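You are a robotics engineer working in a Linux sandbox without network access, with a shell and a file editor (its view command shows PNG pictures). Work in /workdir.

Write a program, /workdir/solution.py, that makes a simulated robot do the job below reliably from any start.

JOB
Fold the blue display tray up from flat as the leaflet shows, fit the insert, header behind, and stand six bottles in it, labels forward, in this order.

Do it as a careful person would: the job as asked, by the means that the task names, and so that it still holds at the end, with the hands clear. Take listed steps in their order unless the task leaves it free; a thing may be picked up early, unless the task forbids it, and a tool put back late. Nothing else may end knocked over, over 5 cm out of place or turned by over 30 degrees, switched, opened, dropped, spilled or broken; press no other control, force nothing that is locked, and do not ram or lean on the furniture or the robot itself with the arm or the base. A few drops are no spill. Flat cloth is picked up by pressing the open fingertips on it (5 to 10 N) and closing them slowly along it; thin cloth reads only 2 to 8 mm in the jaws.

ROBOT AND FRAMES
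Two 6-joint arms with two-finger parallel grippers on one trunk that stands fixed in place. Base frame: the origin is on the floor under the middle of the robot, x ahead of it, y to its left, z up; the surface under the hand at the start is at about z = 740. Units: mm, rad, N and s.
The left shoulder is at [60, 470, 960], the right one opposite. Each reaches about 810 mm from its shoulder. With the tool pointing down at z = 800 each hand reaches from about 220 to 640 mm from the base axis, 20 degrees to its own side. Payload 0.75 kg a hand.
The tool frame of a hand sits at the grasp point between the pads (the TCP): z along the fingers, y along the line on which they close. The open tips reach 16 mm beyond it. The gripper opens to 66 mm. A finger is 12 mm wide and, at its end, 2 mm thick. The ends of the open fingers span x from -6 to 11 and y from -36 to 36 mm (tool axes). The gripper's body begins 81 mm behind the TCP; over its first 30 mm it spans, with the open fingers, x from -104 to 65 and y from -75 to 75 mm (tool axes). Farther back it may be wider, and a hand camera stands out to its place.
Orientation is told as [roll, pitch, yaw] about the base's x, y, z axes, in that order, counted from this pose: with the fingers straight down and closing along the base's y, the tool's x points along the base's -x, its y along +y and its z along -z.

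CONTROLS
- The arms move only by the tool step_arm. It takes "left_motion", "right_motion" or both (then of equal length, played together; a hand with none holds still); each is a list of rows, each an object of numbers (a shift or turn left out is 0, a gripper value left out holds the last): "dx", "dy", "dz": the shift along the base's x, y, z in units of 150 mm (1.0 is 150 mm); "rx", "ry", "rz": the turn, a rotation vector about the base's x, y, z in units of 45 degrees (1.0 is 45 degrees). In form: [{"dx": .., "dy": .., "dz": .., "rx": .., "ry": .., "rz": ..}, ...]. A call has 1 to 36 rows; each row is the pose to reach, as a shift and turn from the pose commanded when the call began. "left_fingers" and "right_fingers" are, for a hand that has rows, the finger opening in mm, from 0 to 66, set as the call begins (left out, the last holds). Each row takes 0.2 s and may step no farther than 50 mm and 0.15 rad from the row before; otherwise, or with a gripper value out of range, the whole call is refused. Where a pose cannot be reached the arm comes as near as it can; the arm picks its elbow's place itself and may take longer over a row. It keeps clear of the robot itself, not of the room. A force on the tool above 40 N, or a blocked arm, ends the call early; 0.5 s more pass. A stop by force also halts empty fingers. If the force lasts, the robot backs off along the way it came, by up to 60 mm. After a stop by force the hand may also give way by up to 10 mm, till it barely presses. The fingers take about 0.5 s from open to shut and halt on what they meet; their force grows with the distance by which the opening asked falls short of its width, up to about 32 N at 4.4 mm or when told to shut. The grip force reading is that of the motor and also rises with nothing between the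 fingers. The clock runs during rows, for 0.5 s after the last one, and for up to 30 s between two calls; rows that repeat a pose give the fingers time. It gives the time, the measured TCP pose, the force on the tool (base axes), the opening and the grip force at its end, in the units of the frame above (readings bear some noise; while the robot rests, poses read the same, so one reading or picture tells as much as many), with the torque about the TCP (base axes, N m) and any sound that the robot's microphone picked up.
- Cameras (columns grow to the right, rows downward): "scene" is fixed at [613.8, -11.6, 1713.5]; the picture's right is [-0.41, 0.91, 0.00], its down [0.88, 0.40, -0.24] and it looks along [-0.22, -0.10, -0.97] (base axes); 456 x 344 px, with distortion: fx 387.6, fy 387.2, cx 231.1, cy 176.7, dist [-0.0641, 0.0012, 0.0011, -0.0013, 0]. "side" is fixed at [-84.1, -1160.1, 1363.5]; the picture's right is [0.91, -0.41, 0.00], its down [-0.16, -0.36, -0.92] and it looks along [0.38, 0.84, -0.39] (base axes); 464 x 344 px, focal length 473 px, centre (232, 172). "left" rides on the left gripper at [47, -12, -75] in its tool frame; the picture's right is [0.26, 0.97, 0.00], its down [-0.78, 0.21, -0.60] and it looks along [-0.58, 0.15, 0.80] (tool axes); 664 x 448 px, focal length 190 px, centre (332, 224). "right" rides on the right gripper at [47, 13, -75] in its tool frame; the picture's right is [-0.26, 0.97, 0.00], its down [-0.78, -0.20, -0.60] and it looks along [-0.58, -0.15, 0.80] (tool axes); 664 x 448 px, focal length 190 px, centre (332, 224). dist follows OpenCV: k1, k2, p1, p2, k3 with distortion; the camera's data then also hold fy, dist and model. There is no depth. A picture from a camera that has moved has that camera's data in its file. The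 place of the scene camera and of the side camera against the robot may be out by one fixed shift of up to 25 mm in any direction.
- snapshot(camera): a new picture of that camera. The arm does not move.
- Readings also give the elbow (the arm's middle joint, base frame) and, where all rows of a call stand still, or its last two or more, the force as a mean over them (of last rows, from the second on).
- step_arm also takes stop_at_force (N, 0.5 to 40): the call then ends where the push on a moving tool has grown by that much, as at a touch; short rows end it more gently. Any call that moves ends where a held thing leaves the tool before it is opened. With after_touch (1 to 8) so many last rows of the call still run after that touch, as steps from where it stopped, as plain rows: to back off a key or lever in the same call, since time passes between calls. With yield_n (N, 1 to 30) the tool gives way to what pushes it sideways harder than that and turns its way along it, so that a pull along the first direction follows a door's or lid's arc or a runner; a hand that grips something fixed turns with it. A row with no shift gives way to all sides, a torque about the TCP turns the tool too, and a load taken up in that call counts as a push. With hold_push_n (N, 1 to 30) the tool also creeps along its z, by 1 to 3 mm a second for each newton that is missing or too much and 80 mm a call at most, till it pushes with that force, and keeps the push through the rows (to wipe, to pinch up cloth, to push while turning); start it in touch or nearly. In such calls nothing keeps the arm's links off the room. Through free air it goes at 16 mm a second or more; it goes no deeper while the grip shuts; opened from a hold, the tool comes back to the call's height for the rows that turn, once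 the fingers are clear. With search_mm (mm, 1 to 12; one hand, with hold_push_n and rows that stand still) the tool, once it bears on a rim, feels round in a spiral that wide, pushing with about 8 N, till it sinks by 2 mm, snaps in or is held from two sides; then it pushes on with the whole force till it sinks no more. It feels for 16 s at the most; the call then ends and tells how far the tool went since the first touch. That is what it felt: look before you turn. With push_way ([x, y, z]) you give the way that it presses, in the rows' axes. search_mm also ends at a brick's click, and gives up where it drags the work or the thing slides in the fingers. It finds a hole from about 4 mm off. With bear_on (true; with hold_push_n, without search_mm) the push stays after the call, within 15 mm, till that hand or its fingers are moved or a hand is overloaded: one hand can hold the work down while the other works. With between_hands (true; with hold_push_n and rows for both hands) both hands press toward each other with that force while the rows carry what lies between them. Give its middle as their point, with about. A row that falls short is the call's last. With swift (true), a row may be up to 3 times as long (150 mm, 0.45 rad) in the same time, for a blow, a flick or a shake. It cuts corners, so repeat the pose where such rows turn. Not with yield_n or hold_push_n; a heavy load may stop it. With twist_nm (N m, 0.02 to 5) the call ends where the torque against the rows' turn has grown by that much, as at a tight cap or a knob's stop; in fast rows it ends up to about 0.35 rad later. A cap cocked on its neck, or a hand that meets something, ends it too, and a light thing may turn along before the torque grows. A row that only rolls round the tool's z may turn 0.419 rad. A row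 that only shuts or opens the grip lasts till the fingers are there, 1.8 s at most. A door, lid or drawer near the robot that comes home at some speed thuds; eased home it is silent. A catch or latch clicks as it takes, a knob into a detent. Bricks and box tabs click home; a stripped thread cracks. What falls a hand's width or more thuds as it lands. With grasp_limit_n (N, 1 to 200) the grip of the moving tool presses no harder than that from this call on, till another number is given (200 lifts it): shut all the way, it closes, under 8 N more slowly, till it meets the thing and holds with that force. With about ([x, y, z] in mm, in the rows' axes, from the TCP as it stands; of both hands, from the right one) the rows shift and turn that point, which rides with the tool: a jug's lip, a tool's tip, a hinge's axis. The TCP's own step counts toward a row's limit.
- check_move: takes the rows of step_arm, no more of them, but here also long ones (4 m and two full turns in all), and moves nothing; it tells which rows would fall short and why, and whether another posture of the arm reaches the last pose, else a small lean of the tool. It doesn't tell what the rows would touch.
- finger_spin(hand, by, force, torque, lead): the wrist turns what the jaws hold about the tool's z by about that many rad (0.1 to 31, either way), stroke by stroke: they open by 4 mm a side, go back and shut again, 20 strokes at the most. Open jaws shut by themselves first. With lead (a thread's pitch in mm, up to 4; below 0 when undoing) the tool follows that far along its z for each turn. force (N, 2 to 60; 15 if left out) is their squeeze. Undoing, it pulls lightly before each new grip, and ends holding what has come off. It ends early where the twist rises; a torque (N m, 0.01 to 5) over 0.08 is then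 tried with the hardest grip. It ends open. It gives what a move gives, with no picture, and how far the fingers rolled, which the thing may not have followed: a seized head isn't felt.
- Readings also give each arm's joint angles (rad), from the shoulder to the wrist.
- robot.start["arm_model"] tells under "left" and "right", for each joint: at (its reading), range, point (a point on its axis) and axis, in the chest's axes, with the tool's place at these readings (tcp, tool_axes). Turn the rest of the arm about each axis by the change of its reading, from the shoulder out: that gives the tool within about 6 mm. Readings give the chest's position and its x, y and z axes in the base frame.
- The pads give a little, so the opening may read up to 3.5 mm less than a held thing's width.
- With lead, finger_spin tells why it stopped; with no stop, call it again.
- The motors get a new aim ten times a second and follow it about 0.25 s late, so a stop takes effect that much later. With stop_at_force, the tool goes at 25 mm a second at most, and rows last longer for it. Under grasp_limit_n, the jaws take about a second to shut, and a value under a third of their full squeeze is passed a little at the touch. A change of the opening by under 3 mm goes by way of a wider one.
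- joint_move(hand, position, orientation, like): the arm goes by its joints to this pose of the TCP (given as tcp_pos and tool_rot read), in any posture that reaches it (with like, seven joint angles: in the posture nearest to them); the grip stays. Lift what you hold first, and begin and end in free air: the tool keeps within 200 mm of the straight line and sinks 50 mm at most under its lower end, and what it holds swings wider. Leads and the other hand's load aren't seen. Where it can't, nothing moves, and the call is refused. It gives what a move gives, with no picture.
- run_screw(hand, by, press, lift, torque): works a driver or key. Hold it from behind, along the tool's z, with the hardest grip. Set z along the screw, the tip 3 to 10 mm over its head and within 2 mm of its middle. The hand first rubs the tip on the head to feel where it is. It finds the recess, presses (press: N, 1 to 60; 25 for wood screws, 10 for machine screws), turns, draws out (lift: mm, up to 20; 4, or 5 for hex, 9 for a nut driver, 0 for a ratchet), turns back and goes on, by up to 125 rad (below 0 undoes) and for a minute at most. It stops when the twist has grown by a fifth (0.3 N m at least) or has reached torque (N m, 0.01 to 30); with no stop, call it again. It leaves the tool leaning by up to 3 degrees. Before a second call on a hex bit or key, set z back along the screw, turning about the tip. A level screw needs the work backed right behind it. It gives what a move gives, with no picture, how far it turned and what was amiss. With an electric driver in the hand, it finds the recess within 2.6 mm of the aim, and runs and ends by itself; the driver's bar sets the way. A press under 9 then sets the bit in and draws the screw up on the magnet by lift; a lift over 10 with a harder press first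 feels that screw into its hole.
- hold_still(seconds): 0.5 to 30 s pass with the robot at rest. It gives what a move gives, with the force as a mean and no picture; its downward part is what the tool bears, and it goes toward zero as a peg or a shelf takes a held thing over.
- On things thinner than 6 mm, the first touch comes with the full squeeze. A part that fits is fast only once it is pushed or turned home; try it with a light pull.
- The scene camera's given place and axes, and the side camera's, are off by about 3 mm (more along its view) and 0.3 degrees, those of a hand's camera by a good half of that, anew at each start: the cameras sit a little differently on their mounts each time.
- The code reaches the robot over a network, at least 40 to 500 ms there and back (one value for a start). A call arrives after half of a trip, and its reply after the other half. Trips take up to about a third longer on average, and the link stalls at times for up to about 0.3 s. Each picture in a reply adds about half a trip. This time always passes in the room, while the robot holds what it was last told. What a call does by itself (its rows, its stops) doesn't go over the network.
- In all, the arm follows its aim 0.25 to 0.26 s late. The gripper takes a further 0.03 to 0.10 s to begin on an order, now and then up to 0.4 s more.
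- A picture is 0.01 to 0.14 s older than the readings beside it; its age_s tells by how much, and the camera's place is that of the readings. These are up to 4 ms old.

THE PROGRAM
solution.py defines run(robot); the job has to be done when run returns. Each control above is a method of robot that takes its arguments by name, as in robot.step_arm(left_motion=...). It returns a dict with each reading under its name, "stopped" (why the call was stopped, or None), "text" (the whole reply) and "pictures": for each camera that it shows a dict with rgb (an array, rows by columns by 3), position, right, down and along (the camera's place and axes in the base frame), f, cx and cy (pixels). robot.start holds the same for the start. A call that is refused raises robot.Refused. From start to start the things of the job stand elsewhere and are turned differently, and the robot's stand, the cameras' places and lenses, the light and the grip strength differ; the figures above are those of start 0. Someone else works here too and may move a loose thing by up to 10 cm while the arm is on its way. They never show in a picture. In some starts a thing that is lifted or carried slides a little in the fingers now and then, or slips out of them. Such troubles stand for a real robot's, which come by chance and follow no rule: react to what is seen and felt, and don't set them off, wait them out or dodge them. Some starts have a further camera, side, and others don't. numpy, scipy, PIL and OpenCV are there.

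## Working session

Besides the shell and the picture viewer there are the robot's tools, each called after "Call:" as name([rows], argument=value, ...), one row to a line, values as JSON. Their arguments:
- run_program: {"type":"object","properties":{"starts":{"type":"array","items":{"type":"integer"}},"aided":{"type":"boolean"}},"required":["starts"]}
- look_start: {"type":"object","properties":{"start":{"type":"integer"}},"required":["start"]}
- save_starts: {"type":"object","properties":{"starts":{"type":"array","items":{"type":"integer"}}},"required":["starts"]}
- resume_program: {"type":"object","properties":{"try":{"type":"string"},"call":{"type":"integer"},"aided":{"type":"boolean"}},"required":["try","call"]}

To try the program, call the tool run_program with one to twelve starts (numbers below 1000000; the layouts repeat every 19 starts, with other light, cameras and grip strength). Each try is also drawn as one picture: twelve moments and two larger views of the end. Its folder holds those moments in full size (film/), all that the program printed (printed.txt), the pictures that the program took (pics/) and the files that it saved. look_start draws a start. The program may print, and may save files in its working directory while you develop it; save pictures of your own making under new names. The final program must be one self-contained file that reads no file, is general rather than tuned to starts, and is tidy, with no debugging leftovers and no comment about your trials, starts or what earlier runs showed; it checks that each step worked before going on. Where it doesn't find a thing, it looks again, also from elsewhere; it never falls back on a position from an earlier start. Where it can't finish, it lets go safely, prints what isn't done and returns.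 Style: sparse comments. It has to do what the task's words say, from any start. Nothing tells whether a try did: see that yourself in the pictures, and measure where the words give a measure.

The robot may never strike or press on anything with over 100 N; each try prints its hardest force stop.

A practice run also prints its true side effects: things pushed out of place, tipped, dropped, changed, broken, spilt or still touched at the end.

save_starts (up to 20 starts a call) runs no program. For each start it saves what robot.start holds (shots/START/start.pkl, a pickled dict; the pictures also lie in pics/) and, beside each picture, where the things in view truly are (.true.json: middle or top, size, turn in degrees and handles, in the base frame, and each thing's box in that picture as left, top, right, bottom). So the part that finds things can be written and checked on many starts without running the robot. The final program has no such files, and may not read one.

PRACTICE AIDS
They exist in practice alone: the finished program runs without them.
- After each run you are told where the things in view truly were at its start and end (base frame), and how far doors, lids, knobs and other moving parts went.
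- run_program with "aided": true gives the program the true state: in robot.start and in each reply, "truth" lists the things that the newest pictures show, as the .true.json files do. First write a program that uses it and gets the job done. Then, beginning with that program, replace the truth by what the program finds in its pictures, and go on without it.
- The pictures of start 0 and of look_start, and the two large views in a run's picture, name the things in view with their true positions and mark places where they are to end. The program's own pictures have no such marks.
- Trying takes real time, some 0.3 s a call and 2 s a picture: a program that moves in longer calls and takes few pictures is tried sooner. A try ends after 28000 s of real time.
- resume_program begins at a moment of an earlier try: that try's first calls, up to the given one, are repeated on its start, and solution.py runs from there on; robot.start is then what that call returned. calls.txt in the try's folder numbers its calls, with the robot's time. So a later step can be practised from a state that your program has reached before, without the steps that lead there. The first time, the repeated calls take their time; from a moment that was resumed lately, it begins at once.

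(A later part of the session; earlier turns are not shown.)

```bash
cd /workdir && cat src/e_rig.py src/f_fold.py
```

```text
# ---------------------------------------------------------------- moving

def tool(yaw=0.0, lean=0.0, toward=None):
    """Fingers down and closing along yaw + 90 degrees, then leaned so that they point toward a heading."""
    toward = yaw if toward is None else toward
    return expm(lean * vec(np.sin(toward), -np.cos(toward), 0)) @ rz(yaw) @ DOWN


def tool_yaw(R):
    return np.arctan2(-R[0, 1], R[1, 1])


def above(pose, height):
    return pose[0] + UP * height, pose[1]


class Rig:
    def __init__(self, robot):
        self.robot = robot
        self.left, self.right = self.hands = [Hand(robot, "left"), Hand(robot, "right")]
        self.clicks = 0

    def move(self, hand, *poses, fingers=None, step=30.0, turn=0.11, rest=1, learn=False, **options):
        """Moves a hand along straight lines through the poses."""
        goals, commands = hand.plan(poses, step, turn), [hand.command]
        for goal in goals + goals[-1:] * rest:
            command = hand.lead(goal)
            commands += between(commands[-1], command, pieces(commands[-1], command, 48, 0.14))
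        if fingers is not None:
            options[hand.side + "_fingers"] = float(fingers)
        for first in range(1, len(commands), 36):
            try:
                reply = self.robot.step_arm(**{hand.side + "_motion": hand.rows(commands[first:first + 36])}, **options)
            except self.robot.Refused as refusal:
                hand.resync()
                hand.command = commands[first - 1]
                raise Failed(str(refusal))
            self.clicks += str(reply.get("heard")).count("click")
            for each in self.hands:
                each.read(reply)
                if reply["stopped"]:
                    each.resync()
            if reply["stopped"]:
                raise (Slipped if "left the tool" in reply["stopped"] else Failed)(reply["stopped"])
            if "out of reach" in reply["text"]:
                hand.resync()
                raise Failed(f"the {hand.side} arm fell short")
        if learn:
            hand.learn()

    def travel(self, hand, p, R, clear=0.0, load=(), **options):
        self.move(hand, *hand.route(p, R, clear, load), step=42, turn=0.13, learn=True, **options)

    def place(self, hand, p, R, tolerance=1.0, focus=TIP, **options):
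        """Goes to a pose in free air and corrects till it is there."""
        self.move(hand, (p, R), **options)
        for _ in range(4):
            hand.learn(focus)
            if np.linalg.norm(hand.point(focus) - p - R @ focus) < tolerance:
                break
            self.move(hand, (p, R), rest=0)

    def home(self, hand):
        self.travel(hand, vec(250, -560 * hand.sign, TABLE + 230), DOWN, 150, fingers=66, grasp_limit_n=200)

    def aside(self, hand):
        self.travel(hand, vec(330, -300 * hand.sign, TABLE + 190), DOWN, 150)

    def gaze(self, hand, target, distance, yaw=None, lean=0.0, toward=0.0, clear=140.0):
        """Takes a picture of a point; the hand leans outward as far as it needs to."""
        out = hand.bearing(target)
        yaw = out if yaw is None else yaw
        for more in np.arange(0, 1.1, 0.08):
            R = tool(0, more, out) @ DOWN @ tool(yaw, lean, toward)
            ray = R @ unit([-0.12, 0, 1])
            p = target - ray * distance - R @ hand.mount[0]
            p += ray * min((p[2] + HULL @ R[2]).min() - TABLE - clear, 0) / -ray[2]
            if hand.room((p, R)) > 0.06:
                self.travel(hand, p, R, clear, fingers=66, grasp_limit_n=200, rest=2)
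                return hand.look()
        raise Failed(f"the {hand.side} hand cannot look at {np.round(target)}")

    def scene(self):
        return View(self.robot.snapshot(camera="scene")["pictures"]["scene"])


# ---------------------------------------------------------------- folding

PLACE, SQUARE = ["x", "y", "yaw"], -np.pi / 2
WALL_STATIONS = {1: (380.0, -85.0), -1: (420.0, -95.0)}
EAR_STATION, LAST_STATION = (380.0, -30.0), (350.0, 35.0)


class Across:
    """A hand set with its fingers closing across a crease; u runs outward from the crease."""

    def __init__(self, hand, origin, out, R):
        self.hand, self.origin, self.out, self.R = hand, origin, out, R
        self.axis = np.cross(out, UP)
        self.inward, self.low = -np.sign(R[:, 1] @ out), np.sign(1e-6 - R[2, 0])

    def corner(self, finger, width):
        """The lowest corner of the inner (1) or outer (-1) finger's pad."""
        return vec(4 + 5.1 * self.low, finger * self.inward * width / 2, 16.15)

    def pose(self, finger, u, z, roll, width):
        R = expm(self.axis * roll) @ self.R
        return self.origin + self.out * u + UP * z - R @ self.corner(finger, width), R

    def tip(self, finger):
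        d = self.hand.point(self.corner(finger, self.hand.width)) - self.origin
        return vec(d @ self.out, d[2])


def spot_tray(view, tray):
    """The tray as far as it is folded, moved to where the view shows blue card, and the misfit."""
    match = Match([view], blue_card, tray_faces)
    X = grid((180, 760), (-560, 420), 6, TABLE)
    share = cv2.GaussianBlur(view.at(match.shown[0][0], X), (0, 0), 9)
    x, y, _ = X[np.unravel_index(share.argmax(), share.shape)]
    tries = [dict(tray, x=x + d * np.cos(yaw), y=y + d * np.sin(yaw), yaw=yaw) for yaw in np.arange(-3.0, 0, 0.2) for d in (-60, 0, 60)]
    tries = [match.refine(s, PLACE, (0.25, 0.5), 8) for s in sorted(tries, key=lambda s: match.cost(s, 0.25))[:3]]
    tray = match.refine(min(tries, key=match.misfit), PLACE, (1,))
    return dict(tray, yaw=tray["yaw"] % np.pi - np.pi), match.misfit(tray)


class Folder:
    def __init__(self, rig):
        self.rig, self.tray = rig, flat_tray(0.0, 0.0, 0.0)
        self.held, self.locked = None, []

    def find(self, hand=None):
        """Finds the tray anew from high up."""
        tray, _ = spot_tray(self.rig.scene(), self.tray)
        for x, y in ((tray["x"], tray["y"]), (420, -130), (420, 30), (420, -290)):
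            looker = hand or self.rig.hands[int(y < 0)]
            tray, misfit = spot_tray(self.rig.gaze(looker, vec(x, y, TABLE), 340), self.tray)
            log("find", tell(tray), "%.4f" % misfit)
            if misfit < 0.12:
                self.tray = tray
                return
        raise Failed("the tray was not found")

    def overlook(self, hand, x=130, y=0, z=140):
        place = frame(self.tray)
        head = place.yaw + np.pi * (hand.sign > 0)
        pose = place.at(x * hand.sign, y, z), tool(head, 0.2, head)
        if hand.room(pose) < 0.03:
            return self.rig.gaze(hand, place.origin, 250)
        self.rig.travel(hand, *pose, 120, fingers=66, grasp_limit_n=200, rest=2)
        return hand.look()

    def fit(self, view, ranges):
        """Fits the tray's place and these creases, each searched over a range of degrees; tells whether that worked."""
        match, fits = Match([view], blue_card, tray_faces), []
        for dx, dy, spin in ((0, 0, 0), (0, 40, 0), (0, -40, 0), (40, 0, 0.2), (-40, 0, -0.2)):
            s = dict(self.tray, x=self.tray["x"] + dx, y=self.tray["y"] + dy, yaw=self.tray["yaw"] + spin)
            s = match.refine(s, PLACE, (0.125, 0.25), 8)
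            for _ in range(2):
                for name, (low, high) in ranges.items():
                    s = match.scan(s, name, rad(np.arange(low, high + 1, 2.5)))
                s = match.refine(s, PLACE + list(ranges), (0.5,))
            s = match.refine(s, PLACE + list(ranges), (1,))
            fits.append((match.misfit(s), s))
            if fits[-1][0] < 0.006:
                break
        misfit, s = min(fits, key=lambda fit: fit[0])
        log("see", tell(s), "%.4f" % misfit)
        if misfit < 0.02:
            self.tray = s
        return misfit < 0.02

    def see(self, hand, ranges, **spot):
        if self.fit(self.overlook(hand, **spot), ranges):
            return
        if self.held is None:
            self.find()
        loose = {name: (0, 120) for name in CREASES if not name.startswith(tuple(self.locked))}
        view = self.overlook(hand, **spot)
        if not (self.fit(view, ranges) or self.fit(view, loose)):
            raise Failed("the tray does not look as expected")

    def touch_down(self, hand, pose):
        self.rig.travel(hand, *above(pose, 70), 130, fingers=0, grasp_limit_n=200)
        self.rig.move(hand, above(pose, 8), learn=True)
        self.rig.move(hand, pose, rest=0)

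    def weigh_on(self, hand, force):
        hand.bear((0, 0, -force), TIP)
        self.rig.move(hand, hand.aim(), rest=0)

    def shove(self, hand, *poses):
        """Slides the pressing fingertips along the poses and makes up for their lag."""
        self.weigh_on(hand, 15)
        self.rig.move(hand, *poses, step=10)
        p, R = poses[-1]
        self.rig.move(hand, (p + (p - hand.pose()[0]) * (1.2, 1.2, 0), R), step=10)
        hand.bear()
        self.rig.move(hand, (vec(*hand.pose()[0][:2], p[2]), R), rest=0)

    def drag(self, station):
        """Slides the tray over the table with the fingertips on its floor."""
        start = frame(self.tray).origin
        hand = self.rig.hands[int(start[1] < 0)]
        for lean in (0.1, 0.3, 0.5, 0.7):
            R = tool(hand.bearing(start), lean)
            first, last = ((vec(*p[:2], TABLE + CARD + 5 * lean) - R @ TIP, R) for p in (start, station))
            if hand.room(first, above(first, 70), last) > 0.05:
                break
        self.touch_down(hand, first)
        self.shove(hand, last)
        self.rig.move(hand, above(hand.aim(), 70))
        self.tray.update(x=station[0], y=station[1])

    def turn(self):
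        """Turns the tray square: each hand in turn pins its floor while the other swings it round."""
        rig, place = self.rig, frame(self.tray)
        tips = {hand: place.at(80 * hand.sign, 0, CARD + 2) for hand in rig.hands}

        def pose(hand, tip):
            R = tool(np.pi / 2, 0.4 - 0.1 * hand.sign, hand.sign * np.pi / 2)
            return tip - R @ TIP, R

        for hand in rig.hands[::-1]:
            self.touch_down(hand, pose(hand, tips[hand]))
        near, far = sorted(rig.hands, key=lambda hand: tips[hand][0])
        for hand, pin in ((near, far), (far, near)):
            self.weigh_on(pin, 5)
            arc = [tips[pin] + rz((SQUARE - place.yaw) * t) @ (tips[hand] - tips[pin]) for t in (0.18, 0.36, 0.54)]
            self.shove(hand, *[pose(hand, tip) for tip in arc])
            tips[hand] = arc[-1]
        for hand in rig.hands:
            hand.bear()
            rig.move(hand, above(hand.aim(), 60), (hand.aim()[0] + (0, -110 * hand.sign, 130), hand.aim()[1]))
        self.tray.update(zip("xy", (tips[near] + tips[far]) / 2), yaw=SQUARE)

    def settled(self, station, slack):
        """Whether the tray lies square at a station; if not, it is moved nearer to that."""
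        away, askew = apart(frame(self.tray).origin, vec(*station, 0)), 200 * abs(self.tray["yaw"] - SQUARE)
        if askew > slack and away < 45:
            self.turn()
        elif max(away, askew) > slack:
            self.drag(station)
        return max(away, askew) <= slack

    def ease(self, hand, width=66, up=50):
        """Takes the push off, then opens and rises."""
        hand.bear()
        p, R = hand.aim()
        self.rig.move(hand, (p + UP * 3, R), rest=0)
        self.rig.move(hand, (p + UP * 5, R), (p + (UP - 0.4 * R[:, 2]) * up, R), fingers=width, grasp_limit_n=200)

    def pinch_up(self, lifter, length, helper=None, flat=True, top=0.62):
        """Raises a flap by its edge: one finger stands behind the crease, the other pinches the edge and rolls up."""
        rig, behind = self.rig, 15
        span = behind + length

        def at(a, roll, width, z=1.8):
            return a.pose(1, -behind, z + 2.4 * max(np.sin(roll), 0), roll, width)

        def land(a, roll, force, finger):
            p, R = at(a, roll, 66)
            rig.travel(a.hand, p - R[:, 2] * 70, R, 60, fingers=66, grasp_limit_n=200)
            rig.move(a.hand, at(a, roll, 66, 15), learn=True)
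            rig.place(a.hand, *at(a, roll, 66, 5))
            rig.move(a.hand, at(a, roll, 66), rest=0)
            a.hand.bear((0, 0, -force), a.corner(finger, 66))
            rig.move(a.hand, at(a, roll, 66), rest=0)

        def catch(a):
            land(a, -0.036, 5, -1)
            rig.move(a.hand, at(a, -0.036, span), fingers=span - 7, grasp_limit_n=9, rest=4)
            width = max(a.hand.width, span - 3)
            a.hand.bear((0, 0, -15), a.corner(1, width))
            rig.move(a.hand, at(a, -0.026, width), fingers=span - 10)
            rig.move(a.hand, at(a, 0.04, width), turn=0.04, rest=0)
            log("caught", a.tip(-1), a.hand.width)

        hand = lifter.hand
        if flat and helper is None:
            catch(lifter)
        else:
            land(lifter, 0, 19, 1)
            if flat:
                catch(helper)
            rig.move(hand, at(lifter, 0, span), fingers=span - 10, grasp_limit_n=10, rest=4)
            log("pinched", lifter.tip(-1), hand.width)
            if flat:
                self.ease(helper.hand, up=40)
        width = hand.width

        def rolled(r):
            return at(lifter, r, width - span + behind * np.cos(r) + np.sqrt(length ** 2 - (behind * np.sin(r)) ** 2))

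        rig.move(hand, *map(rolled, np.linspace(0.1, top, 6)), fingers=width - 16, rest=5)
        log("rolled", lifter.tip(-1), hand.width)
        rig.move(hand, *map(rolled, np.linspace(top, 0.3, 4)[1:]), fingers=min(hand.width + 2, 66), rest=0)
        self.ease(hand)

    def at_wall(self, hand, s, x, pitch):
        place = frame(self.tray)
        return Across(hand, place.at(x * hand.sign, WALL * s, 0), place.R[:, 1] * s,
                      expm(place.R[:, 1] * pitch * hand.sign) @ tool(place.yaw + np.pi))

    def bend_wall(self, s, goal):
        """Takes the raised wall by its faces and bends it past upright, since it springs back."""
        rig, hand, angle = self.rig, self.rig.right, self.tray[SIDES[s]]
        a = self.at_wall(hand, s, 75, 0.2)
        u, z = WALL_HEIGHT * np.cos(angle), WALL_HEIGHT * np.sin(angle)
        roll = max(angle - np.pi / 2, -0.45)
        if angle < rad(45):
            rig.travel(hand, *a.pose(-1, u + 10, 60, -0.2, 40), 60, fingers=40)
            rig.move(hand, a.pose(-1, u + 6, 4, roll, 40), learn=True)
            u += (z - 4) * np.tan(roll) - 1
            rig.move(hand, a.pose(-1, u, 4, roll, 40), rest=0)
            rig.move(hand, a.pose(-1, u, 4, roll, 22), fingers=22, rest=0)
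            rig.move(hand, a.pose(-1, u, 7, roll, 8), fingers=0, grasp_limit_n=20, rest=5)
            depth, shift = 33, a.tip(-1)[0] - 22
        else:
            depth = 36
            p, R = a.pose(0, depth * np.cos(angle), 0.8 + depth * np.sin(angle), roll, 0)
            rig.travel(hand, p - R[:, 2] * 45, R, 60, fingers=40)
            rig.move(hand, (p, R))
            rig.move(hand, (p, R), fingers=0, grasp_limit_n=25, rest=4)
            shift = 0

        def turned(r):
            return a.pose(0, shift - depth * np.sin(r), 0.8 + depth * np.cos(r), r, 0)

        top = goal - np.pi / 2
        rig.move(hand, *map(turned, np.linspace(roll, top, 8)), turn=0.09, grasp_limit_n=200, fingers=0)
        rig.robot.hold_still(seconds=10)
        log("bent", a.tip(0), hand.width)
        rig.move(hand, *map(turned, np.linspace(top, 0, 4)))
        self.tray.update({SIDES[s]: rad(85)}, x=WALL_STATIONS[-1][0], y=WALL_STATIONS[-1][1], yaw=SQUARE)
        p, R = self.at_wall(hand, s, 75, 0.2).pose(0, 0, 0.8 + depth, 0, 0)
        rig.move(hand, (p, R), step=12, turn=0.05)
        rig.move(hand, (p, R), fingers=40, rest=0)
        rig.move(hand, (p + UP * 50, R))

    def raise_wall(self, s):
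        rig, name = self.rig, SIDES[s]
        for _ in range(14):
            self.see(rig.right, {name: (0, 110)}, y=-30 * s)
            angle = np.degrees(self.tray[name])
            if 78 < angle < 94:
                return
            if not self.settled(WALL_STATIONS[s], 30):
                continue
            if angle < 13:
                self.pinch_up(self.at_wall(rig.right, s, 72, 0.25), WALL_HEIGHT, self.at_wall(rig.left, s, 76, 0.35), angle < 5)
                rig.move(rig.left, (frame(self.tray).at(-210, 0, 130), rig.left.aim()[1]))
            else:
                self.bend_wall(s, rad(146))
        raise Failed(f"the {name} wall does not stand")

    def holding(self, hand, up=0.0):
        """The pose in which a hand holds the front wall."""
        place, head = frame(self.held), np.pi * (hand.sign > 0)
        lean = place.R @ rx(np.pi / 2 - self.held["front"])
        R = lean @ tool(head, 0.6, head)
        return place.at(42 * hand.sign, -WALL, 0.8) + lean[:, 2] * (26 + up) - R @ TIP, R

    def hold(self, hand, station):
        """Takes the tray by its front wall and slides it to a station."""
        rig = self.rig
        self.see(hand, {name: (70, 100) for name in SIDES.values()})
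        if not self.settled(station, 120):
            raise Failed("the tray had moved")
        self.held = dict(self.tray)
        rig.travel(hand, *self.holding(hand, 55), 70, fingers=30, grasp_limit_n=200)
        rig.move(hand, self.holding(hand), learn=True)
        rig.move(hand, self.holding(hand), fingers=0, grasp_limit_n=20, rest=4)
        rig.move(hand, self.holding(hand), fingers=0, grasp_limit_n=200, rest=0)
        log("hold", hand.width)
        for state in (self.held, self.tray):
            state.update(x=station[0], y=station[1], yaw=SQUARE, front=rad(88))
        rig.move(hand, self.holding(hand), step=12, turn=0.05)
        self.press(hand, 5)

    def press(self, hand, force):
        hand.bear((0, 0, -force), TIP)
        self.rig.move(hand, self.holding(hand), rest=0)

    def let_go(self, hand):
        hand.bear()
        self.rig.move(hand, self.holding(hand, 1), rest=0)
        self.rig.move(hand, self.holding(hand, 1), fingers=24, grasp_limit_n=200, rest=0)
        self.rig.move(hand, self.holding(hand, 60), above(self.holding(hand, 60), 50))
        self.held = None

    def bend_ear(self, hand, s, goal):
        """Pinches the ear from above and turns it about its crease."""
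        rig, place, e = self.rig, frame(self.tray), hand.sign
        name = f"{ENDS[e]} {SIDES[s]} ear"
        lean = place.R @ rx(s * (min(self.tray[SIDES[s]], rad(87)) - np.pi / 2))

        def at(angle, up=0):
            spin = -e * s * angle
            R = lean @ tool(spin + np.pi * (e * s > 0))
            return place.at(EAR * e, WALL * s, 0.8) + lean @ (rz(spin) @ vec(36 * e, 0, 0) + UP * (24 + up)) - R @ TIP, R

        start = self.tray[name]
        rig.travel(hand, *at(start, 50), 70, fingers=30, grasp_limit_n=200)
        rig.move(hand, at(start), learn=True)
        rig.move(hand, at(start), fingers=0, grasp_limit_n=20, rest=4)
        rig.move(hand, *map(at, np.linspace(start, goal, 12)[1:]))
        rig.robot.hold_still(seconds=8)
        log("ear", hand.width, np.degrees(logm(hand.pose()[1] @ hand.aim()[1].T)), hand.point() - hand.aim()[0] - hand.aim()[1] @ TIP)
        rig.move(hand, *map(at, np.linspace(goal, rad(85), 6)[1:]))
        rig.move(hand, at(rad(85)), at(rad(85), 50), fingers=24, grasp_limit_n=200)
        self.tray[name] = rad(85)

    def fold_ears(self, hand):
        names = {s: f"{ENDS[hand.sign]} {SIDES[s]} ear" for s in SIDES}
        for _ in range(4):
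            self.see(hand, {"back": (70, 100), **dict.fromkeys(names.values(), (0, 120))}, x=110)
            open_ears = [s for s in SIDES if self.tray[names[s]] < rad(66)]
            if not open_ears:
                return
            for s in open_ears:
                self.bend_ear(hand, s, rad(146))
        raise Failed("an ear does not stay folded")

    def close_end(self, hand, holder):
        """Sweeps the end flap up and over the ears with one finger; the other backs it, and both press it home."""
        rig, place, e = self.rig, frame(self.tray), hand.sign
        out = place.R[:, 0] * e
        a = Across(hand, place.at(0, -4, 0), out, expm(out * 0.1 * e) @ tool(place.yaw + np.pi / 2))

        def inner(u, z, width):
            return a.pose(1, u, z, -0.75, width)

        def outer(u, z, width, lean=0.0):
            return a.pose(-1, u, z, -lean, width)

        def go(*poses, **options):
            for _ in range(3):
                try:
                    return rig.move(hand, *poses, **options)
                except Slipped:
                    self.press(holder, 9)
                    poses = poses[-1:]

        rig.travel(hand, *inner(205, 60, 0), 70, fingers=0, grasp_limit_n=200)
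        rig.move(hand, inner(205, 12, 0), learn=True)
        rig.place(hand, *inner(203, 4, 0))
        holder.bear()
        p, R = self.holding(holder, 10)
        rig.move(holder, (p, expm(place.R[:, 1] * -0.05 * e) @ R))
        rig.move(hand, inner(180, 4, 0), step=10, rest=0)
        rig.move(hand, inner(176, 14, 0), rest=0)
        self.press(holder, 9)
        rig.move(hand, inner(168, 32, 0), inner(154, 50, 0), step=10, rest=0)
        go(inner(132, 66, 50), fingers=50)
        go(inner(110, 75, 50), inner(88, 77, 50), step=10)
        go(inner(70, 72, 50), outer(94, 28, 50, 0.75), step=10)
        for u, z, width, lean in ((92.5, 27, 42, 0.5), (92.5, 24, 36, 0.2), (92.5, 18, 26, 0), (92, 7, 20, 0)):
            go(outer(u, z, width, lean), fingers=width, turn=0.07)
        go(outer(92, 7, 7), fingers=0, grasp_limit_n=200, rest=4)
        log("squeezed", a.tip(-1), hand.width)
        go(outer(92, 7, 7), fingers=0, grasp_limit_n=7, rest=5)
        go(outer(92, 2, 7), rest=3)
        go(outer(92, 6, 7), fingers=12, grasp_limit_n=200)
        go(outer(92, 6, 7), outer(92, 62, 7), fingers=24)
        self.tray.update({f"{ENDS[e]} {name}": np.pi / 2 for name in ("outer", "top", "inner")})

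    def is_shut(self, hand):
        return self.tray[f"{ENDS[hand.sign]} inner"] > 1.2

    def lock_end(self, hand):
        """Presses on the end wall's top, one fingertip over each tab, till both tabs have clicked."""
        rig, e = self.rig, hand.sign
        for force in (10, 14, 18):
            self.see(hand, {})
            if not self.is_shut(hand):
                raise Failed(f"the {ENDS[e]} end sprang open")
            place = frame(self.tray)
            R = tool(place.yaw + np.pi * (e > 0))
            pose = place.at(88 * e, 0, 48.9) - R @ TIP, R
            rig.move(hand, above(pose, 25), above(pose, 8), fingers=60, learn=True)
            rig.place(hand, *above(pose, 4))
            for part in (0.6, 1, 1.4):
                hand.bear((0, 0, -force * part), TIP)
                rig.move(hand, pose, rest=2)
            log("top", force, "%.1f" % hand.lag(), hand.force, brief(rig.robot.last)[:60])
            hand.bear()
            rig.move(hand, above(pose, 8), above(pose, 60))
            if rig.clicks >= 2 * len(self.locked) + 2:
                self.locked.append(ENDS[e])
                return
        self.tray[f"{ENDS[e]} inner"] = 1.1
        raise Failed(f"the {ENDS[e]} tabs did not click")
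```

```bash
cd /workdir && cat src/g_bottles.py src/h_insert.py src/i_job.py
```

```text
# ---------------------------------------------------------------- handling bottles

ROW = [vec(x, y, TABLE + TALL / 2) for y in (440, 500) for x in range(298, 620, 62)]
CAP_GRIP = vec(4, 0, 7.5)


def apart(a, b):
    return np.linalg.norm((a - b)[:2])


def off_line(p, a, b):
    p, a, b = p[:2], a[:2], b[:2]
    return np.linalg.norm(p - a - (b - a) * np.clip((p - a) @ (b - a) / ((b - a) @ (b - a) + 1e-9), 0, 1))


class Grip:
    """How a bottle sits in the hand: the tool's lean when it is upright, and its middle in the tool's frame."""

    def __init__(self, lean, offset=None):
        self.lean = lean
        self.offset = CAP_GRIP - tool(0, lean)[2] * 41 if offset is None else offset
        self.foot = self.offset - tool(0, lean)[2] * TALL / 2

    def pose(self, p, yaw):
        R = tool(yaw, self.lean)
        return p - R @ self.offset, R


class Bottles:
    def __init__(self, rig):
        self.rig, self.hand = rig, rig.left
        self.loose, self.grip = [], None
        self.empty, self.insert = [0, 3, 1, 4, 2, 5], None

    def confirmed(self, view, near=None, reach=130, **how):
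        limits = {} if near is None else dict(xs=(near[0] - reach, near[0] + reach), ys=(near[1] - reach, near[1] + reach))
        fits = [fit_bottle(view, bottle) for _, bottle in spot_bottles(view, **limits, **how)[:9]]
        return [middle(bottle) for bottle, misfit in fits if misfit < 0.17]

    def in_tray(self, p):
        return self.insert is not None and np.all(abs((p - self.insert[0]) @ self.insert[1])[:2] < (95, 62))

    def survey(self):
        """Looks from place after place till every bottle that is not in the tray has been found."""
        if len(self.loose) == len(self.empty):
            return
        self.rig.home(self.hand)
        spots = [middle(bottle)[:2] for _, bottle in spot_bottles(self.rig.scene())[:6] if not self.in_tray(middle(bottle))]
        self.loose, count = [], len(self.empty)
        for x, y in [np.median(spots or [(450, 200)], 0), (330, 200), (540, 200), (340, 420), (560, 420), (330, 0), (560, 30), (450, 300)]:
            for p in self.confirmed(self.rig.gaze(self.hand, vec(x, y, TABLE + 60), 300, 0.0)):
                if all(apart(p, other) > 28 for other in self.loose) and not self.in_tray(p):
                    self.loose.append(p)
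            log("survey", len(self.loose))
            if len(self.loose) >= count:
                return
        raise Failed(f"only {len(self.loose)} of {count} bottles were found")

    def hover(self, k, grip, yaw):
        """Looks at a bottle from just over its cap and renews its place."""
        rig, hand = self.rig, self.hand
        rig.travel(hand, *above(grip.pose(self.loose[k], yaw), 32), 106, fingers=46, grasp_limit_n=200, rest=2)
        view = hand.look()
        found = [p for p in self.confirmed(view, self.loose[k], 30) if apart(p, self.loose[k]) < 22]
        if not found:
            raise Failed("a bottle is not where it was")
        log("hover", found[0] - self.loose[k])
        self.loose[k] = found[0]
        return label_heading(view, standing(*found[0][:2]))

    def pick(self, k, grip, yaw):
        rig, hand = self.rig, self.hand
        pose = grip.pose(self.loose[k], yaw)
        rig.move(hand, above(pose, 22), above(pose, 10), learn=True, rest=0)
        rig.place(hand, *pose)
        rig.move(hand, pose, fingers=0, rest=3)
        log("picked", hand.width, hand.grip)
        if not 23 < hand.width < 30:
            raise Failed("the grip missed a bottle's cap")
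        self.grip = grip
        return self.loose.pop(k)

    def check_grip(self):
        """Finds in a picture how the bottle sits in the hand."""
        view, (p, R) = self.hand.look(), self.hand.pose()
        axis = R @ tool(0, self.grip.lean)[2]
        yaw = tool_yaw(R)
        start = dict(zip("xyz", p + R @ self.grip.offset), yaw=yaw, tilt=np.arctan2(axis @ rz(yaw)[:, 0], axis[2]))
        bottle, misfit = fit_bottle(view, start, ("x", "y", "z", "tilt"))
        axis = axes(bottle)[:, 2] @ R
        grip = Grip(np.arctan2(-axis[0], -axis[2]), (middle(bottle) - p) @ R)
        log("grip", "%.3f %.3f" % (misfit, grip.lean - self.grip.lean), grip.offset - self.grip.offset, grip.foot - self.grip.foot)
        if misfit > 0.3 or self.hand.width < 20:
            raise Failed("the bottle is not in the hand")
        self.grip = grip
        return view, bottle

    def carry(self, goal, yaws, height):
        """Takes the bottle, with its foot at that height, to over the goal; gives the yaw chosen."""
        hand, grip = self.hand, self.grip
        p, R = hand.aim()
        level = TABLE + TALL / 2 + height
        first = grip.pose(vec(*(p + R @ grip.offset)[:2], level), tool_yaw(R))
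        ways = [(hand.glide(first, grip.pose(vec(*goal[:2], level), yaw), grip.offset), yaw) for yaw in yaws]
        (_, poses), yaw = max(ways, key=lambda way: min(way[0][0], 0.2))
        self.rig.move(hand, *poses, step=24, learn=True)
        return yaw

    def release(self, pose):
        self.rig.move(self.hand, pose, fingers=38, rest=2)
        self.grip = None
        self.rig.move(self.hand, above(pose, 36), rest=2)

    def set_down(self):
        """Stands the bottle in the hand on a free place of the row."""
        hand = self.hand
        here = hand.point(self.grip.offset)
        free = [p for p in ROW if all(apart(p, other) > 56 for other in self.loose)]
        slot = min(free, key=lambda p: apart(p, here) + 1000 * (p[1] > 450) + 300 * self.blocked(here, p))
        now = tool_yaw(hand.aim()[1])
        yaw = self.carry(slot, (now, -1.2, -0.6, 0.0, -1.8, 1.2), 110 if self.blocked(here, slot) else 13)
        self.check_grip()
        pose = self.grip.pose(slot, yaw)
        self.rig.move(hand, above(pose, 6), learn=True)
        self.rig.move(hand, above(pose, -4), step=5)
        log("down", hand.lag())
        self.release(above(pose, hand.lag() - 4.5))
        found = [p for p in self.confirmed(hand.look(), slot, 30) if apart(p, slot) < 22]
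        if not found:
            raise Failed("a bottle did not stay standing")
        self.loose.append(found[0])

    def blocked(self, a, b):
        return any(off_line(p, a, b) < 47 for p in self.loose if apart(p, a) > 1)

    def easy_grip(self, k):
        """The most upright grip that the arm can take and that keeps the fingers off the neighbours."""
        hand, p, best = self.hand, self.loose[k], (-9, None, None)
        for lean in np.arange(0.15, 1.06, 0.1):
            for turn in (0, -0.4, 0.4, -0.8, 0.8, -1.3, 1.3):
                grip, yaw = Grip(lean), hand.bearing(p) + turn
                pose, across = grip.pose(p, yaw), rz(yaw)[:, 1] * 30
                gap = min([off_line(other, p - across, p + across) for other in self.loose if other is not p] + [30])
                score = 5 * min(hand.room(pose, above(pose, 45)), 0.1) + gap / 30 - 0.5 * lean - 0.02 * abs(turn)
                best = max(best, (score, grip, yaw), key=lambda option: option[0])
        return best[1:]

    def clear_away(self):
        """Moves the bottles out of the room that the folding needs."""
        self.survey()
        while any(p[1] < 385 for p in self.loose):
            k = max((k for k, p in enumerate(self.loose) if p[1] < 385), key=lambda k: self.loose[k][1])
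            grip, yaw = self.easy_grip(k)
            self.hover(k, grip, yaw)
            self.pick(k, grip, yaw)
            self.set_down()

    def pick_by_label(self, k):
        """Picks a bottle up with its label toward the hand's camera; gives the yaw at which it then faces heading pi."""
        hand, grip, label = self.hand, Grip(0.2), None
        for yaw in (0.0, 2.0, -2.0, 1.0, -1.0):
            label = self.hover(k, grip, yaw)
            if label is not None:
                break
        else:
            raise Failed("a bottle's label was not found")
        for _ in range(3):
            off = min((0, 0.1, -0.1, 0.2, -0.2, 0.3, -0.3),
                      key=lambda off: abs(off) - 20 * min(hand.room(grip.pose(self.loose[k], label + np.pi + off)), 0.06))
            if abs(wrap(label + np.pi + off - yaw)) < 0.12:
                break
            yaw = label + np.pi + off
            label = self.hover(k, grip, yaw) or label
        self.pick(k, grip, yaw)
        return wrap(yaw - label - np.pi)

    def door(self, y):
        """A place just left of the tray."""
        return self.insert[0] + self.insert[1] @ vec(-150, y, 0)

    def stand_in(self):
        """Stands the nearest bottle in the next hole, its label away from the header."""
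        rig, hand, hole = self.rig, self.hand, HOLES[self.empty[0]]
        off = self.pick_by_label(min(range(len(self.loose)), key=lambda k: apart(self.loose[k], self.insert[0])))

        def seat(back=0):
            p, R = self.insert
            return p + R @ vec(hole[0] - back, hole[1], TALL / 2), heading(R) + np.pi / 2 + off

        p, yaw = seat(40)
        door = self.door(hole[1])
        self.carry(door, [yaw], 110 if self.blocked(hand.point(self.grip.offset), door) else 13)
        self.carry(p, [yaw], 60)
        for _ in range(4):
            view, bottle = self.check_grip()
            seen, rims = fit_insert(view, self.insert, (6, 6, 0.01, 1e-4, 1e-4, 0.02), holes=self.empty)
            label = label_heading(view, bottle)
            log("hole", self.empty[0], seen[0] - self.insert[0], "%.1f" % rims, label and "%.0f" % np.degrees(wrap(label - heading(seen[1]) + np.pi / 2)))
            if rims < 0.55:
                raise Failed("the insert is not where it was")
            self.insert = seen
            if label is not None:
                off = wrap(tool_yaw(hand.pose()[1]) - label - np.pi)
            pose = self.grip.pose(*seat())
            rig.move(hand, above(pose, 58), above(pose, DECK + 12), learn=True)
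            rig.place(hand, *above(pose, DECK + 4), 0.5, self.grip.foot)
            rig.move(hand, above(pose, DECK - 12), step=6)
            log("entered", "%.1f" % hand.lag(), (hand.point(self.grip.foot) - seat()[0])[:2])
            if hand.lag() < 7:
                rig.move(hand, above(pose, -3), step=8)
                log("seated", "%.1f" % hand.lag())
                self.release(above(pose, hand.lag() - 3.5))
                if not self.stands(hand.look(), seat()[0]):
                    raise Failed("a bottle does not stand in its hole")
                self.empty.pop(0)
                return
            rig.move(hand, above(pose, 58), above(self.grip.pose(*seat(40)), 58), learn=True)
        raise Failed("a bottle does not go into its hole")

    def stands(self, view, p):
        bottle, misfit = fit_bottle(view, standing(*p[:2], CARD))
        log("stands", middle(bottle) - p, "%.2f" % misfit)
        return misfit < 0.45 and apart(middle(bottle), p) < 7

    def put_back(self):
        """Stands a bottle that is still in the hand on the table."""
        hand = self.hand
        if self.grip and hand.width > 20:
            if self.insert and apart(hand.point(self.grip.offset), self.insert[0]) < 140:
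                self.carry(self.door(-10), [tool_yaw(hand.aim()[1])], 60)
            self.set_down()


# ---------------------------------------------------------------- handling the insert

def level(x, y, yaw, floor=0.0):
    return vec(x, y, TABLE + floor), rz(yaw)


class Insert:
    def __init__(self, rig):
        self.rig, self.hand = rig, rig.right
        self.pose, self.grip = None, None

    def find(self, near, hand=None, floor=0.0, holes=range(6)):
        """Looks for the insert about a point, from one side after another."""
        hand = hand or self.hand
        for dx, dy, turn in ((0, 0, 0), (0, 0, 1.4), (0, 90, -0.8), (0, -90, 0.8), (-90, 0, 0), (90, 0, 0)):
            target = vec(near[0] + dx, near[1] + dy, TABLE + DECK)
            view = self.rig.gaze(hand, target, 300, hand.bearing(target) + turn, clear=150)
            score, pose = spot_insert(view, (target[0] - 170, target[0] + 170), (target[1] - 170, target[1] + 170), floor)
            pose, rims = fit_insert(view, pose, holes=holes)
            log("insert", "%.1f %.1f %.1f" % (score, rims, np.degrees(heading(pose[1]))), pose[0])
            if rims > 0.66 * len(holes) and header_shown(view, pose):
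                self.pose = pose
                return pose
            if rims > 0.3 * len(holes):
                near = pose[0]
        raise Failed("the insert was not found")

    def holding(self, pose, grip=None):
        offset, R = grip or self.grip
        return pose[0] + pose[1] @ offset, pose[1] @ R

    def best_grip(self, goal):
        """The grip on the header that suits both the insert's place and the goal, with the room that it leaves."""
        options = []
        for flip in (0, np.pi):
            for along in (0, 22, -22, 44, -44):
                for lean in (0, 0.15, -0.15, 0.3, -0.3, 0.5, -0.5):
                    R = tool(flip, lean, 0)
                    grip = vec(along, HEADER_Y, HEADER_TOP - 27) - R @ TIP, R
                    room = self.hand.room(*[above(self.holding(pose, grip), up) for pose in (self.pose, goal) for up in (0, 62)])
                    options.append((min(room, 0.12) - 0.0006 * abs(along) - 0.05 * abs(lean), room, grip))
        return max(options, key=lambda option: option[0])[1:]

    def pick(self, grip):
        rig, hand = self.rig, self.hand
        for _ in range(3):
            rig.travel(hand, *above(self.holding(self.pose, grip), 50), 140, fingers=50, grasp_limit_n=200, rest=2)
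            seen, rims = fit_insert(hand.look(), self.pose)
            log("over insert", seen[0] - self.pose[0], rims)
            if rims < 2:
                raise Failed("the insert is not where it was")
            moved, self.pose = apart(seen[0], self.pose[0]), seen
            if moved < 8:
                break
        pose = self.holding(self.pose, grip)
        rig.move(hand, above(pose, 35), above(pose, 12), learn=True)
        rig.place(hand, *pose)
        rig.move(hand, pose, fingers=0, grasp_limit_n=15, rest=5)
        rig.move(hand, pose, fingers=0, grasp_limit_n=200)
        log("header", hand.width)
        self.grip = grip

    def check_grip(self):
        """Finds in a picture how the insert hangs in the hand."""
        view, (p, R) = self.hand.look(), self.hand.pose()
        spin = R @ self.grip[1].T
        (q, Q), rims = fit_insert(view, (p - spin @ self.grip[0], spin), (8, 4, 6, 0.03, 0.15, 0.03), (12, 7, 4, 2.5, 2))
        log("insert grip", rims, (p - q) @ Q - self.grip[0], np.degrees(logm(Q.T @ spin)))
        if rims < 2:
            raise Failed("the insert is not in the hand")
        self.grip = (p - q) @ Q, Q.T @ R

    def carry(self, goal, height):
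        hand, (p, R) = self.hand, self.hand.aim()
        pivot = -self.grip[0] @ self.grip[1]
        first = self.holding(level(*(p + R @ pivot)[:2], heading(R @ self.grip[1].T), height))
        self.rig.move(hand, *hand.glide(first, self.holding(level(*goal[0][:2], heading(goal[1]), height)), pivot)[1], step=24, learn=True)

    def release(self, goal):
        pose = self.holding(goal)
        self.rig.move(self.hand, above(pose, -4), step=8)
        log("insert down", self.hand.lag())
        pose = above(pose, self.hand.lag() - 4.5)
        self.rig.move(self.hand, pose, fingers=24, rest=2)
        self.grip, self.pose = None, goal
        self.rig.move(self.hand, above(pose, 50))

    def set_aside(self):
        """Puts the insert well to the right, turned as it will go into the tray as far as the arm allows."""
        goals = [level(400, -500, -np.pi / 2 + turn) for turn in (0, 0.8, -0.8, 1.6, -1.6)]
        goal = next((goal for goal in goals if self.best_grip(goal)[0] > 0.03), goals[0])
        self.pick(self.best_grip(goal)[1])
        self.carry(goal, 14)
        self.check_grip()
        self.release(goal)

    def fit(self, goal):
        """Lowers the insert into the tray."""
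        rig, hand = self.rig, self.hand
        if self.best_grip(goal)[0] < 0.03:
            self.set_aside()
        self.pick(self.best_grip(goal)[1])
        self.carry(level(*(goal[0] + goal[1][:, 0] * 215)[:2], heading(goal[1])), 14)
        self.carry(goal, 60)
        self.check_grip()
        centre = -self.grip[0] @ self.grip[1]
        for dx, dy in ((0, 0), (0, 2.5), (0, -2.5), (2.5, 0), (-2.5, 0)):
            pose = self.holding((goal[0] + goal[1] @ vec(dx, dy, 0), goal[1]))
            rig.place(hand, *above(pose, 53), 0.6, centre)
            rig.move(hand, above(pose, 36), step=6)
            log("insert entered", hand.lag(), hand.point(centre) - goal[0])
            if hand.lag() < 4:
                return self.release(goal)
            rig.move(hand, above(pose, 56))
        raise Failed("the insert does not go into the tray")

    def put_back(self):
        """Stands the insert, if it is still in the hand, where it was taken from."""
        if self.grip:
            self.check_grip()
            self.carry(self.pose, 60)
            self.release(self.pose)


# ---------------------------------------------------------------- the job

class Job:
    def __init__(self, robot):
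        self.rig = Rig(robot)
        self.folder, self.bottles, self.insert = Folder(self.rig), Bottles(self.rig), Insert(self.rig)
        self.sightings, self.blanks = [], []

    def sight(self, hand, distance, clear, *turns):
        """Looks at the flat blank with the hand turned in several ways, and fits the arm's errors to what it sees."""
        folder, good = self.folder, 0
        for yaw, lean, toward in turns:
            view = self.rig.gaze(hand, frame(folder.tray).origin, distance, yaw, lean, toward, clear)
            tray, _ = spot_tray(view, folder.tray)
            pose = vec(*[tray[name] for name in PLACE])
            seen = sight_blank(view, pose)
            log("sight", hand.side, pose, seen and "%.2f" % seen[3])
            if seen is None or seen[3] < 0.5:
                continue
            good += 1
            self.sightings.append((view, len(self.blanks) - 1, seen))
            self.blanks, errors = calibrate(self.rig.hands, self.sightings, self.blanks)
            if abs(errors).max() > 6:
                self.sightings[-1] = view, len(self.blanks), seen
                self.blanks, errors = calibrate(self.rig.hands, self.sightings, self.blanks + [pose])
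            folder.tray.update(zip(PLACE, self.blanks[-1]))
            log("cal", len(self.blanks), tell(folder.tray), abs(errors).max(1))
        if good < 2:
            raise Failed("the blank's outline was not seen well")

    def new_blank(self):
        self.blanks.append(vec(*[self.folder.tray[name] for name in PLACE]))

    def learn_arms(self):
        for hand in self.rig.hands:
            self.rig.home(hand)
        self.folder.tray, misfit = spot_tray(self.rig.scene(), self.folder.tray)
        if misfit > 0.12:
            self.folder.find()
        self.new_blank()
        for hand in self.rig.hands[::-1]:
            out = hand.bearing(frame(self.folder.tray).origin)
            self.sight(hand, 300, 140, (out, 0, 0), (out + 0.9, 0.2, out + 1.2), (out - 0.9, 0.2, out - 1.2))
            self.rig.home(hand)

    def clear_bottles(self):
        self.bottles.clear_away()
        self.rig.home(self.rig.left)

    def find_insert(self):
        self.rig.home(self.rig.right)
        score, pose = spot_insert(self.rig.scene())
        self.insert.find(pose[0] if pose else vec(480, -480))

    def clear_insert(self):
        self.find_insert()
        p, R = self.insert.pose
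        if any(x < 600 and y > -315 for x, y, _ in SLAB @ R.T + p):
            self.insert.set_aside()

    def square_blank(self):
        folder, rig = self.folder, self.rig
        for _ in range(8):
            folder.see(rig.right, {}, x=60, z=190)
            if folder.settled(WALL_STATIONS[1], 15):
                break
        else:
            raise Failed("the blank does not slide")
        rig.aside(rig.left)
        self.new_blank()
        half = np.pi / 2
        self.sight(rig.right, 200, 60, (0, 0.5, half), (-0.5, 0.1, 0), (half, 0.3, half))
        rig.home(rig.right)
        self.sight(rig.left, 200, 60, (-half, 0.3, -half), (0, 0.5, -half), (half, 0.35, -half))
        rig.travel(rig.left, frame(folder.tray).at(-260, 0, 140), rig.left.aim()[1], 100)

    def right_ears(self):
        folder, rig = self.folder, self.rig
        rig.aside(rig.right)
        folder.hold(rig.left, EAR_STATION)
        folder.fold_ears(rig.right)
        folder.let_go(rig.left)

    def end(self, hand, holder, station):
        folder, rig = self.folder, self.rig
        if not folder.is_shut(hand):
            rig.aside(hand)
            folder.hold(holder, station)
            folder.fold_ears(hand)
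            folder.close_end(hand, holder)
            folder.let_go(holder)
        rig.aside(holder)
        folder.lock_end(hand)

    def fit_insert(self):
        rig, folder = self.rig, self.folder
        rig.home(rig.left)
        self.find_insert()
        folder.see(rig.right, {}, x=60)
        self.insert.fit(level(*[folder.tray[name] for name in PLACE], CARD))
        rig.home(rig.right)

    def fill(self):
        bottles = self.bottles
        bottles.insert = self.insert.find(self.insert.pose[0], self.rig.left, CARD, bottles.empty)
        bottles.survey()
        while bottles.empty:
            bottles.stand_in()
        self.rig.home(self.rig.left)

    def stand_back(self):
        """Puts down what the hands hold, opens them and takes them away from the work."""
        rig = self.rig
        for carrier in (self.bottles, self.insert):
            with contextlib.suppress(Failed):
                carrier.put_back()
            carrier.grip = None
        self.bottles.loose, self.folder.held = [], None
        for hand in rig.hands:
            hand.bear()
            p, R = hand.pose()
            if hand.point()[2] < TABLE + 130:
                with contextlib.suppress(Failed):
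                    rig.move(hand, (p + UP * 2, R), fingers=min(hand.width + 14, 66), grasp_limit_n=200, rest=2)
                with contextlib.suppress(Failed):
                    rig.move(hand, (p + UP * 60, R))
        for hand in rig.hands:
            with contextlib.suppress(Failed):
                rig.home(hand)

    def attempt(self, name, step):
        for _ in range(5):
            try:
                step()
                return True
            except (Failed, ValueError, cv2.error) as problem:
                print(f"{name}: {problem}")
                self.stand_back()
        return False

    def steps(self):
        rig, folder = self.rig, self.folder
        return [("finding the blank", self.learn_arms),
                ("moving the bottles aside", self.clear_bottles),
                ("moving the insert aside", self.clear_insert),
                ("squaring the blank", self.square_blank),
                ("the back wall", lambda: folder.raise_wall(1)),
                ("the front wall", lambda: folder.raise_wall(-1)),
                ("the right ears", self.right_ears),
                ("the left end", lambda: self.end(rig.left, rig.right, EAR_STATION)),
                ("the right end", lambda: self.end(rig.right, rig.left, LAST_STATION)),
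                ("the insert", self.fit_insert),
                ("the bottles", self.fill)]


def run(robot):
    job = Job(robot)
    steps = job.steps()
    while steps and job.attempt(*steps[0]):
        steps.pop(0)
    print("Not done: " + ", ".join(name for name, _ in steps) if steps else "Done.")
```

```bash
cd /workdir && cat dev/devlib.py; cat o brief sheet; ls dev shots; nproc; free -g
```

```text
import pickle,glob,sys,os,contextlib,traceback,time,json
exec(''.join(open(f).read() for f in sorted(glob.glob('/workdir/src/*.py'))))
np.set_printoptions(suppress=True,precision=1,linewidth=170)
ROBOT=[None];BASE=[0]
class Rec:
    def __init__(s,robot):
        s.robot=robot;s.start=robot.start;s.Refused=robot.Refused;s.log=[('start',{},robot.start,None)];s.last=robot.start;s.known={}
    def __getattr__(s,name):
        f=getattr(s.robot,name)
        def g(**kw):
            r=f(**kw); s.log.append((name,kw,r,None));s.last=r
            if name!='snapshot':
                ex=[l for l in r['text'].split('\n') if l and not l.startswith(('left_','right_','time','chest','left joints','right joints','stops so far'))]
                if ex or r['stopped']: print('   !!',ncall(),(r['stopped'] or '')[:80],[e[:130] for e in ex if not e.startswith('stopped')])
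            return r
        return g
    def save(s): pickle.dump([None]*BASE[0]+s.log,open('log.pkl','wb'))
def ncall(): return BASE[0]+len(ROBOT[0].log)-1
def truth(r,name): return [t for t in r.get('truth',[]) if t['name']==name]
def brief(r):
    t=truth(r,'blue display tray')
    return ' '.join('%s=%.0f'%(''.join(w[0] for w in t['name'].split()[3:]),t['now']) for t in r.get('truth',[]) if abs(t.get('now',0))>1.5)+(' @%d,%d,%d %d t%s'%(*t[0]['centre'],t[0]['yaw'],t[0]['tilt']) if t else '')
def log(*a):
    if ROBOT[0] is None: return print(*a)
    r=ROBOT[0];print(ncall(),*a,*(['|',brief(r.last)[:110]] if a[0] in('see','find') else []))
def tell(s): return '%.1f %.1f %.1f '%(s['x'],s['y'],np.degrees(s['yaw']))+' '.join('%s=%.1f'%(''.join(w[0] for w in k.split()),np.degrees(s[k])) for k in CREASES if abs(s[k])>.02)
class Pk(pickle.Pickler):
    def persistent_id(s,o):
        if o is ROBOT[0] and o is not None: return 'robot'
        if isinstance(o,type) and globals().get(o.__name__) is o and o.__module__==Hand.__module__: return o.__name__
class Up(pickle.Unpickler):
    def persistent_load(s,n): return ROBOT[0] if n=='robot' else globals()[n]
def keep(job,k):
    Pk(open(f'state_{k}.pkl','wb')).dump((job,ncall()));print('## step',k,'call',ncall(),'cpu %d'%time.process_time())
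def rundir(run): return sorted(glob.glob(f'/workdir/runs/{run}*'))[-1]
def restore(run,k):
    job,BASE[0]=Up(open(f'{rundir(run)}/state_{k}.pkl','rb')).load();return job
def dev_run(robot,main):
    robot=ROBOT[0]=Rec(robot)
    try:
        with contextlib.redirect_stdout(open('out.txt','w',buffering=1)):
            try: main(robot)
            except Exception: print(''.join(l for l in traceback.format_exc().splitlines(True) if not l.startswith('    '))[-700:])
    finally: robot.save()
def getlog(run): return pickle.load(open(rundir(run)+'/log.pkl','rb'))
def save_sheet(ims,cols=2,scale=1):
    sys.path.insert(0,'/workdir/dev');from util import montage;montage(ims,cols,'/workdir/pics/sheet.png',scale)
def sheet(run,ids=None,cam=None,scale=1,cols=3,crop=None):
    ims=[]
    for i,e in enumerate(getlog(run)):
        if e and e[0]=='snapshot' and (ids is None or i in ids) and (cam is None or e[1]['camera']==cam):
            im=np.array(e[2]['pictures'][e[1]['camera']]['rgb'])
            if crop: im=im[crop[1]:crop[3],crop[0]:crop[2]].copy()
            cv2.putText(im,str(i),(3,16),0,.55,(255,0,0),2);ims.append(im)
    save_sheet(ims,cols,scale)
def load_view(L,i,rig):
    n,kw,r,_=L[i];cam=kw['camera'];pic=r['pictures'][cam]
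    if cam in('scene','side'): return View(pic)
    h=getattr(rig,cam);h.read([x[2] for x in L[:i] if x and "left_joint angles" in x[2]][-1]);v=View(pic,*h.camera(h.q,h.cal));v.free=finger_mask(v,h.mount,h.width);v.hand=h;v.q=h.q;return v
def overlay(v,polys,weight=None):
    im=v.rgb.copy()
    if weight is not None: im[weight<.5]//=2
    m=(draw(v,polys,1)>.5).astype(np.uint8);im[(m-cv2.erode(m,np.ones((3,3),np.uint8)))>0]=(255,0,0);return im
def shot(k):
    s=pickle.load(open(f'/workdir/shots/{k}/start.pkl','rb'));T={}
    for f in glob.glob(f'/workdir/shots/{k}/pics/*.true.json'):
        for t in json.load(open(f))['things']: T[t['name'],tuple(t['centre'])]=t
    return s,list(T.values())
def hand_boxes(w):
    B=[((-24,-77,-100),(24,77,-77)),((-120,-26,-142),(-40,26,-97)),((25,-25,-93),(66,25,-72)),((-42,-35,-200),(35,35,-100))]
    for s in (1,-1):
        for z0,z1,x0,x1,t in ((4,16,-4,11,7),(-10,4,-10,14,13),(-30,-10,-17,18,21),(-77,-30,-27,28,26)):
            y=sorted((s*w/2,s*(w/2+t)));B.append(((x0,y[0],z0),(x1,y[1],z1)))
    return np.array(B,float)
def hand_gap(a,wa,b,wb):
    g=np.stack(np.meshgrid(*[np.linspace(0,1,5)]*3),-1).reshape(-1,3);best=1e9
    for (p,R),w,(p2,R2),w2 in ((a,wa,b,wb),(b,wb,a,wa)):
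        B=hand_boxes(w);P=(B[:,None,0]+(B[:,None,1]-B[:,None,0])*g).reshape(-1,3);P=(P@R.T+p-p2)@R2;C=hand_boxes(w2)
        best=min(best,np.linalg.norm(np.maximum(np.maximum(C[:,None,0]-P,P-C[:,None,1]),0),axis=-1).min())
    return best
def play(robot,run=None,first=0,last=99):
    job=restore(run,first) if run else Job(robot)
    for k,(name,step) in enumerate(job.steps()):
        if first<=k<=last:
            if not job.attempt(name,step): return print('GAVE UP',name)
            keep(job,k+1)

_sb=Job.stand_back
def sb(s):
    print('   FAIL at',ncall(),[(f.name,f.lineno) for f in traceback.extract_tb(sys.exc_info()[2])][1:]);_sb(s)
Job.stand_back=sb
#!/bin/bash
for d in $(ls -d /workdir/runs/$(ls /workdir/runs | tail -1 | cut -c1-3)_*); do echo "== $d"; cut -c1-${W:-200} $d/out.txt; done
#!/bin/bash
cd /workdir; n=${1:-$(ls runs | tail -1 | cut -c1-3)}
for d in runs/${n}_*; do echo "== $d $(grep '## step' $d/out.txt | tail -1)"; grep -E "FAIL|GAVE|Error|^[a-z].*: |!!" $d/out.txt | grep -v "heard: click, click" | cut -c1-${W:-170} | head -${N:-8}; done
#!/usr/bin/env python3
exec(open('/workdir/dev/devlib.py').read())
import argparse
a=argparse.ArgumentParser();a.add_argument('ids',nargs='*',type=int);a.add_argument('-r');a.add_argument('-s',type=float,default=1);a.add_argument('-c',type=int,default=3);a.add_argument('-x');a.add_argument('-m');a=a.parse_args()
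sheet(a.r or '',a.ids or None,a.m,a.s,a.c,a.x and eval(a.x))
dev:
D3.pkl
__pycache__
an1.py
an10.py
an11.py
an12.py
an13.py
an14.py
an15.py
an16.py
an17.py
an18.py
an19.py
an2.py
an20.py
an3.py
an4.py
an5.py
an6.py
an7.py
an8.py
an9.py
cal3.pkl
devlib.py
devlib_old.py
fold1.py
fold2.py
grip.pkl
kin.py
lib0.py
poses3.pkl
src_043
state_a.pkl
state_b.pkl
state_c.pkl
state_d.pkl
state_e.pkl
state_f.pkl
t1.py
t2.py
util.py
vis0.py

shots:
0
1
10
11
12
13
14
15
16
17
18
2
3
4
5
6
7
8
9
2
               total        used        free      shared  buff/cache   available
Mem:               3           0           2           0           0           3
Swap:              0           0           0
```

```bash
cd /workdir && ./sheet 655 657 659 -r 049_start16 -s 0.8 -c 3 && grep -n "hover\|label" runs/049_start16/out.txt | tail -20; ls runs/049_start16 runs/049_start16/film | head -50
```

```text
162:685 hover [ 0.5 -0.   0. ]
163:688 hover [-0.3  0.2  0. ]
164:690 hover [ 0.1 -0.2  0. ]
165:692 hover [-0.1  0.4  0. ]
166:the bottles: a bottle's label was not found
167:   FAIL at 692 [('fill', 1839), ('stand_in', 1558), ('pick_by_label', 1540)]
170:704 hover [-0.6  0.4  0. ]
171:706 hover [-0.1 -0.4  0. ]
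172:709 hover [0.3 0.4 0. ]
173:711 hover [-0.2 -0.5  0. ]
174:713 hover [-0.   0.4  0. ]
175:the bottles: a bottle's label was not found
176:   FAIL at 713 [('fill', 1839), ('stand_in', 1558), ('pick_by_label', 1540)]
179:725 hover [-0.3  0.2  0. ]
180:727 hover [-0.1 -0.3  0. ]
181:730 hover [0.1 0.4 0. ]
182:732 hover [-0.1 -0.2  0. ]
183:734 hover [-0.1  0.1  0. ]
184:the bottles: a bottle's label was not found
185:   FAIL at 734 [('fill', 1839), ('stand_in', 1558), ('pick_by_label', 1540)]
runs/049_start16:
calls.txt
film
film.png
log.pkl
out.txt
pics
printed.txt
solution.py
state_1.pkl
state_10.pkl
state_2.pkl
state_3.pkl
state_4.pkl
state_5.pkl
state_6.pkl
state_7.pkl
state_8.pkl
state_9.pkl

runs/049_start16/film:
00_0s.png
01_48s.png
02_92s.png
03_149s.png
04_225s.png
05_356s.png
06_577s.png
07_712s.png
08_892s.png
09_1088s.png
10_1216s.png
11_1387s.png
```

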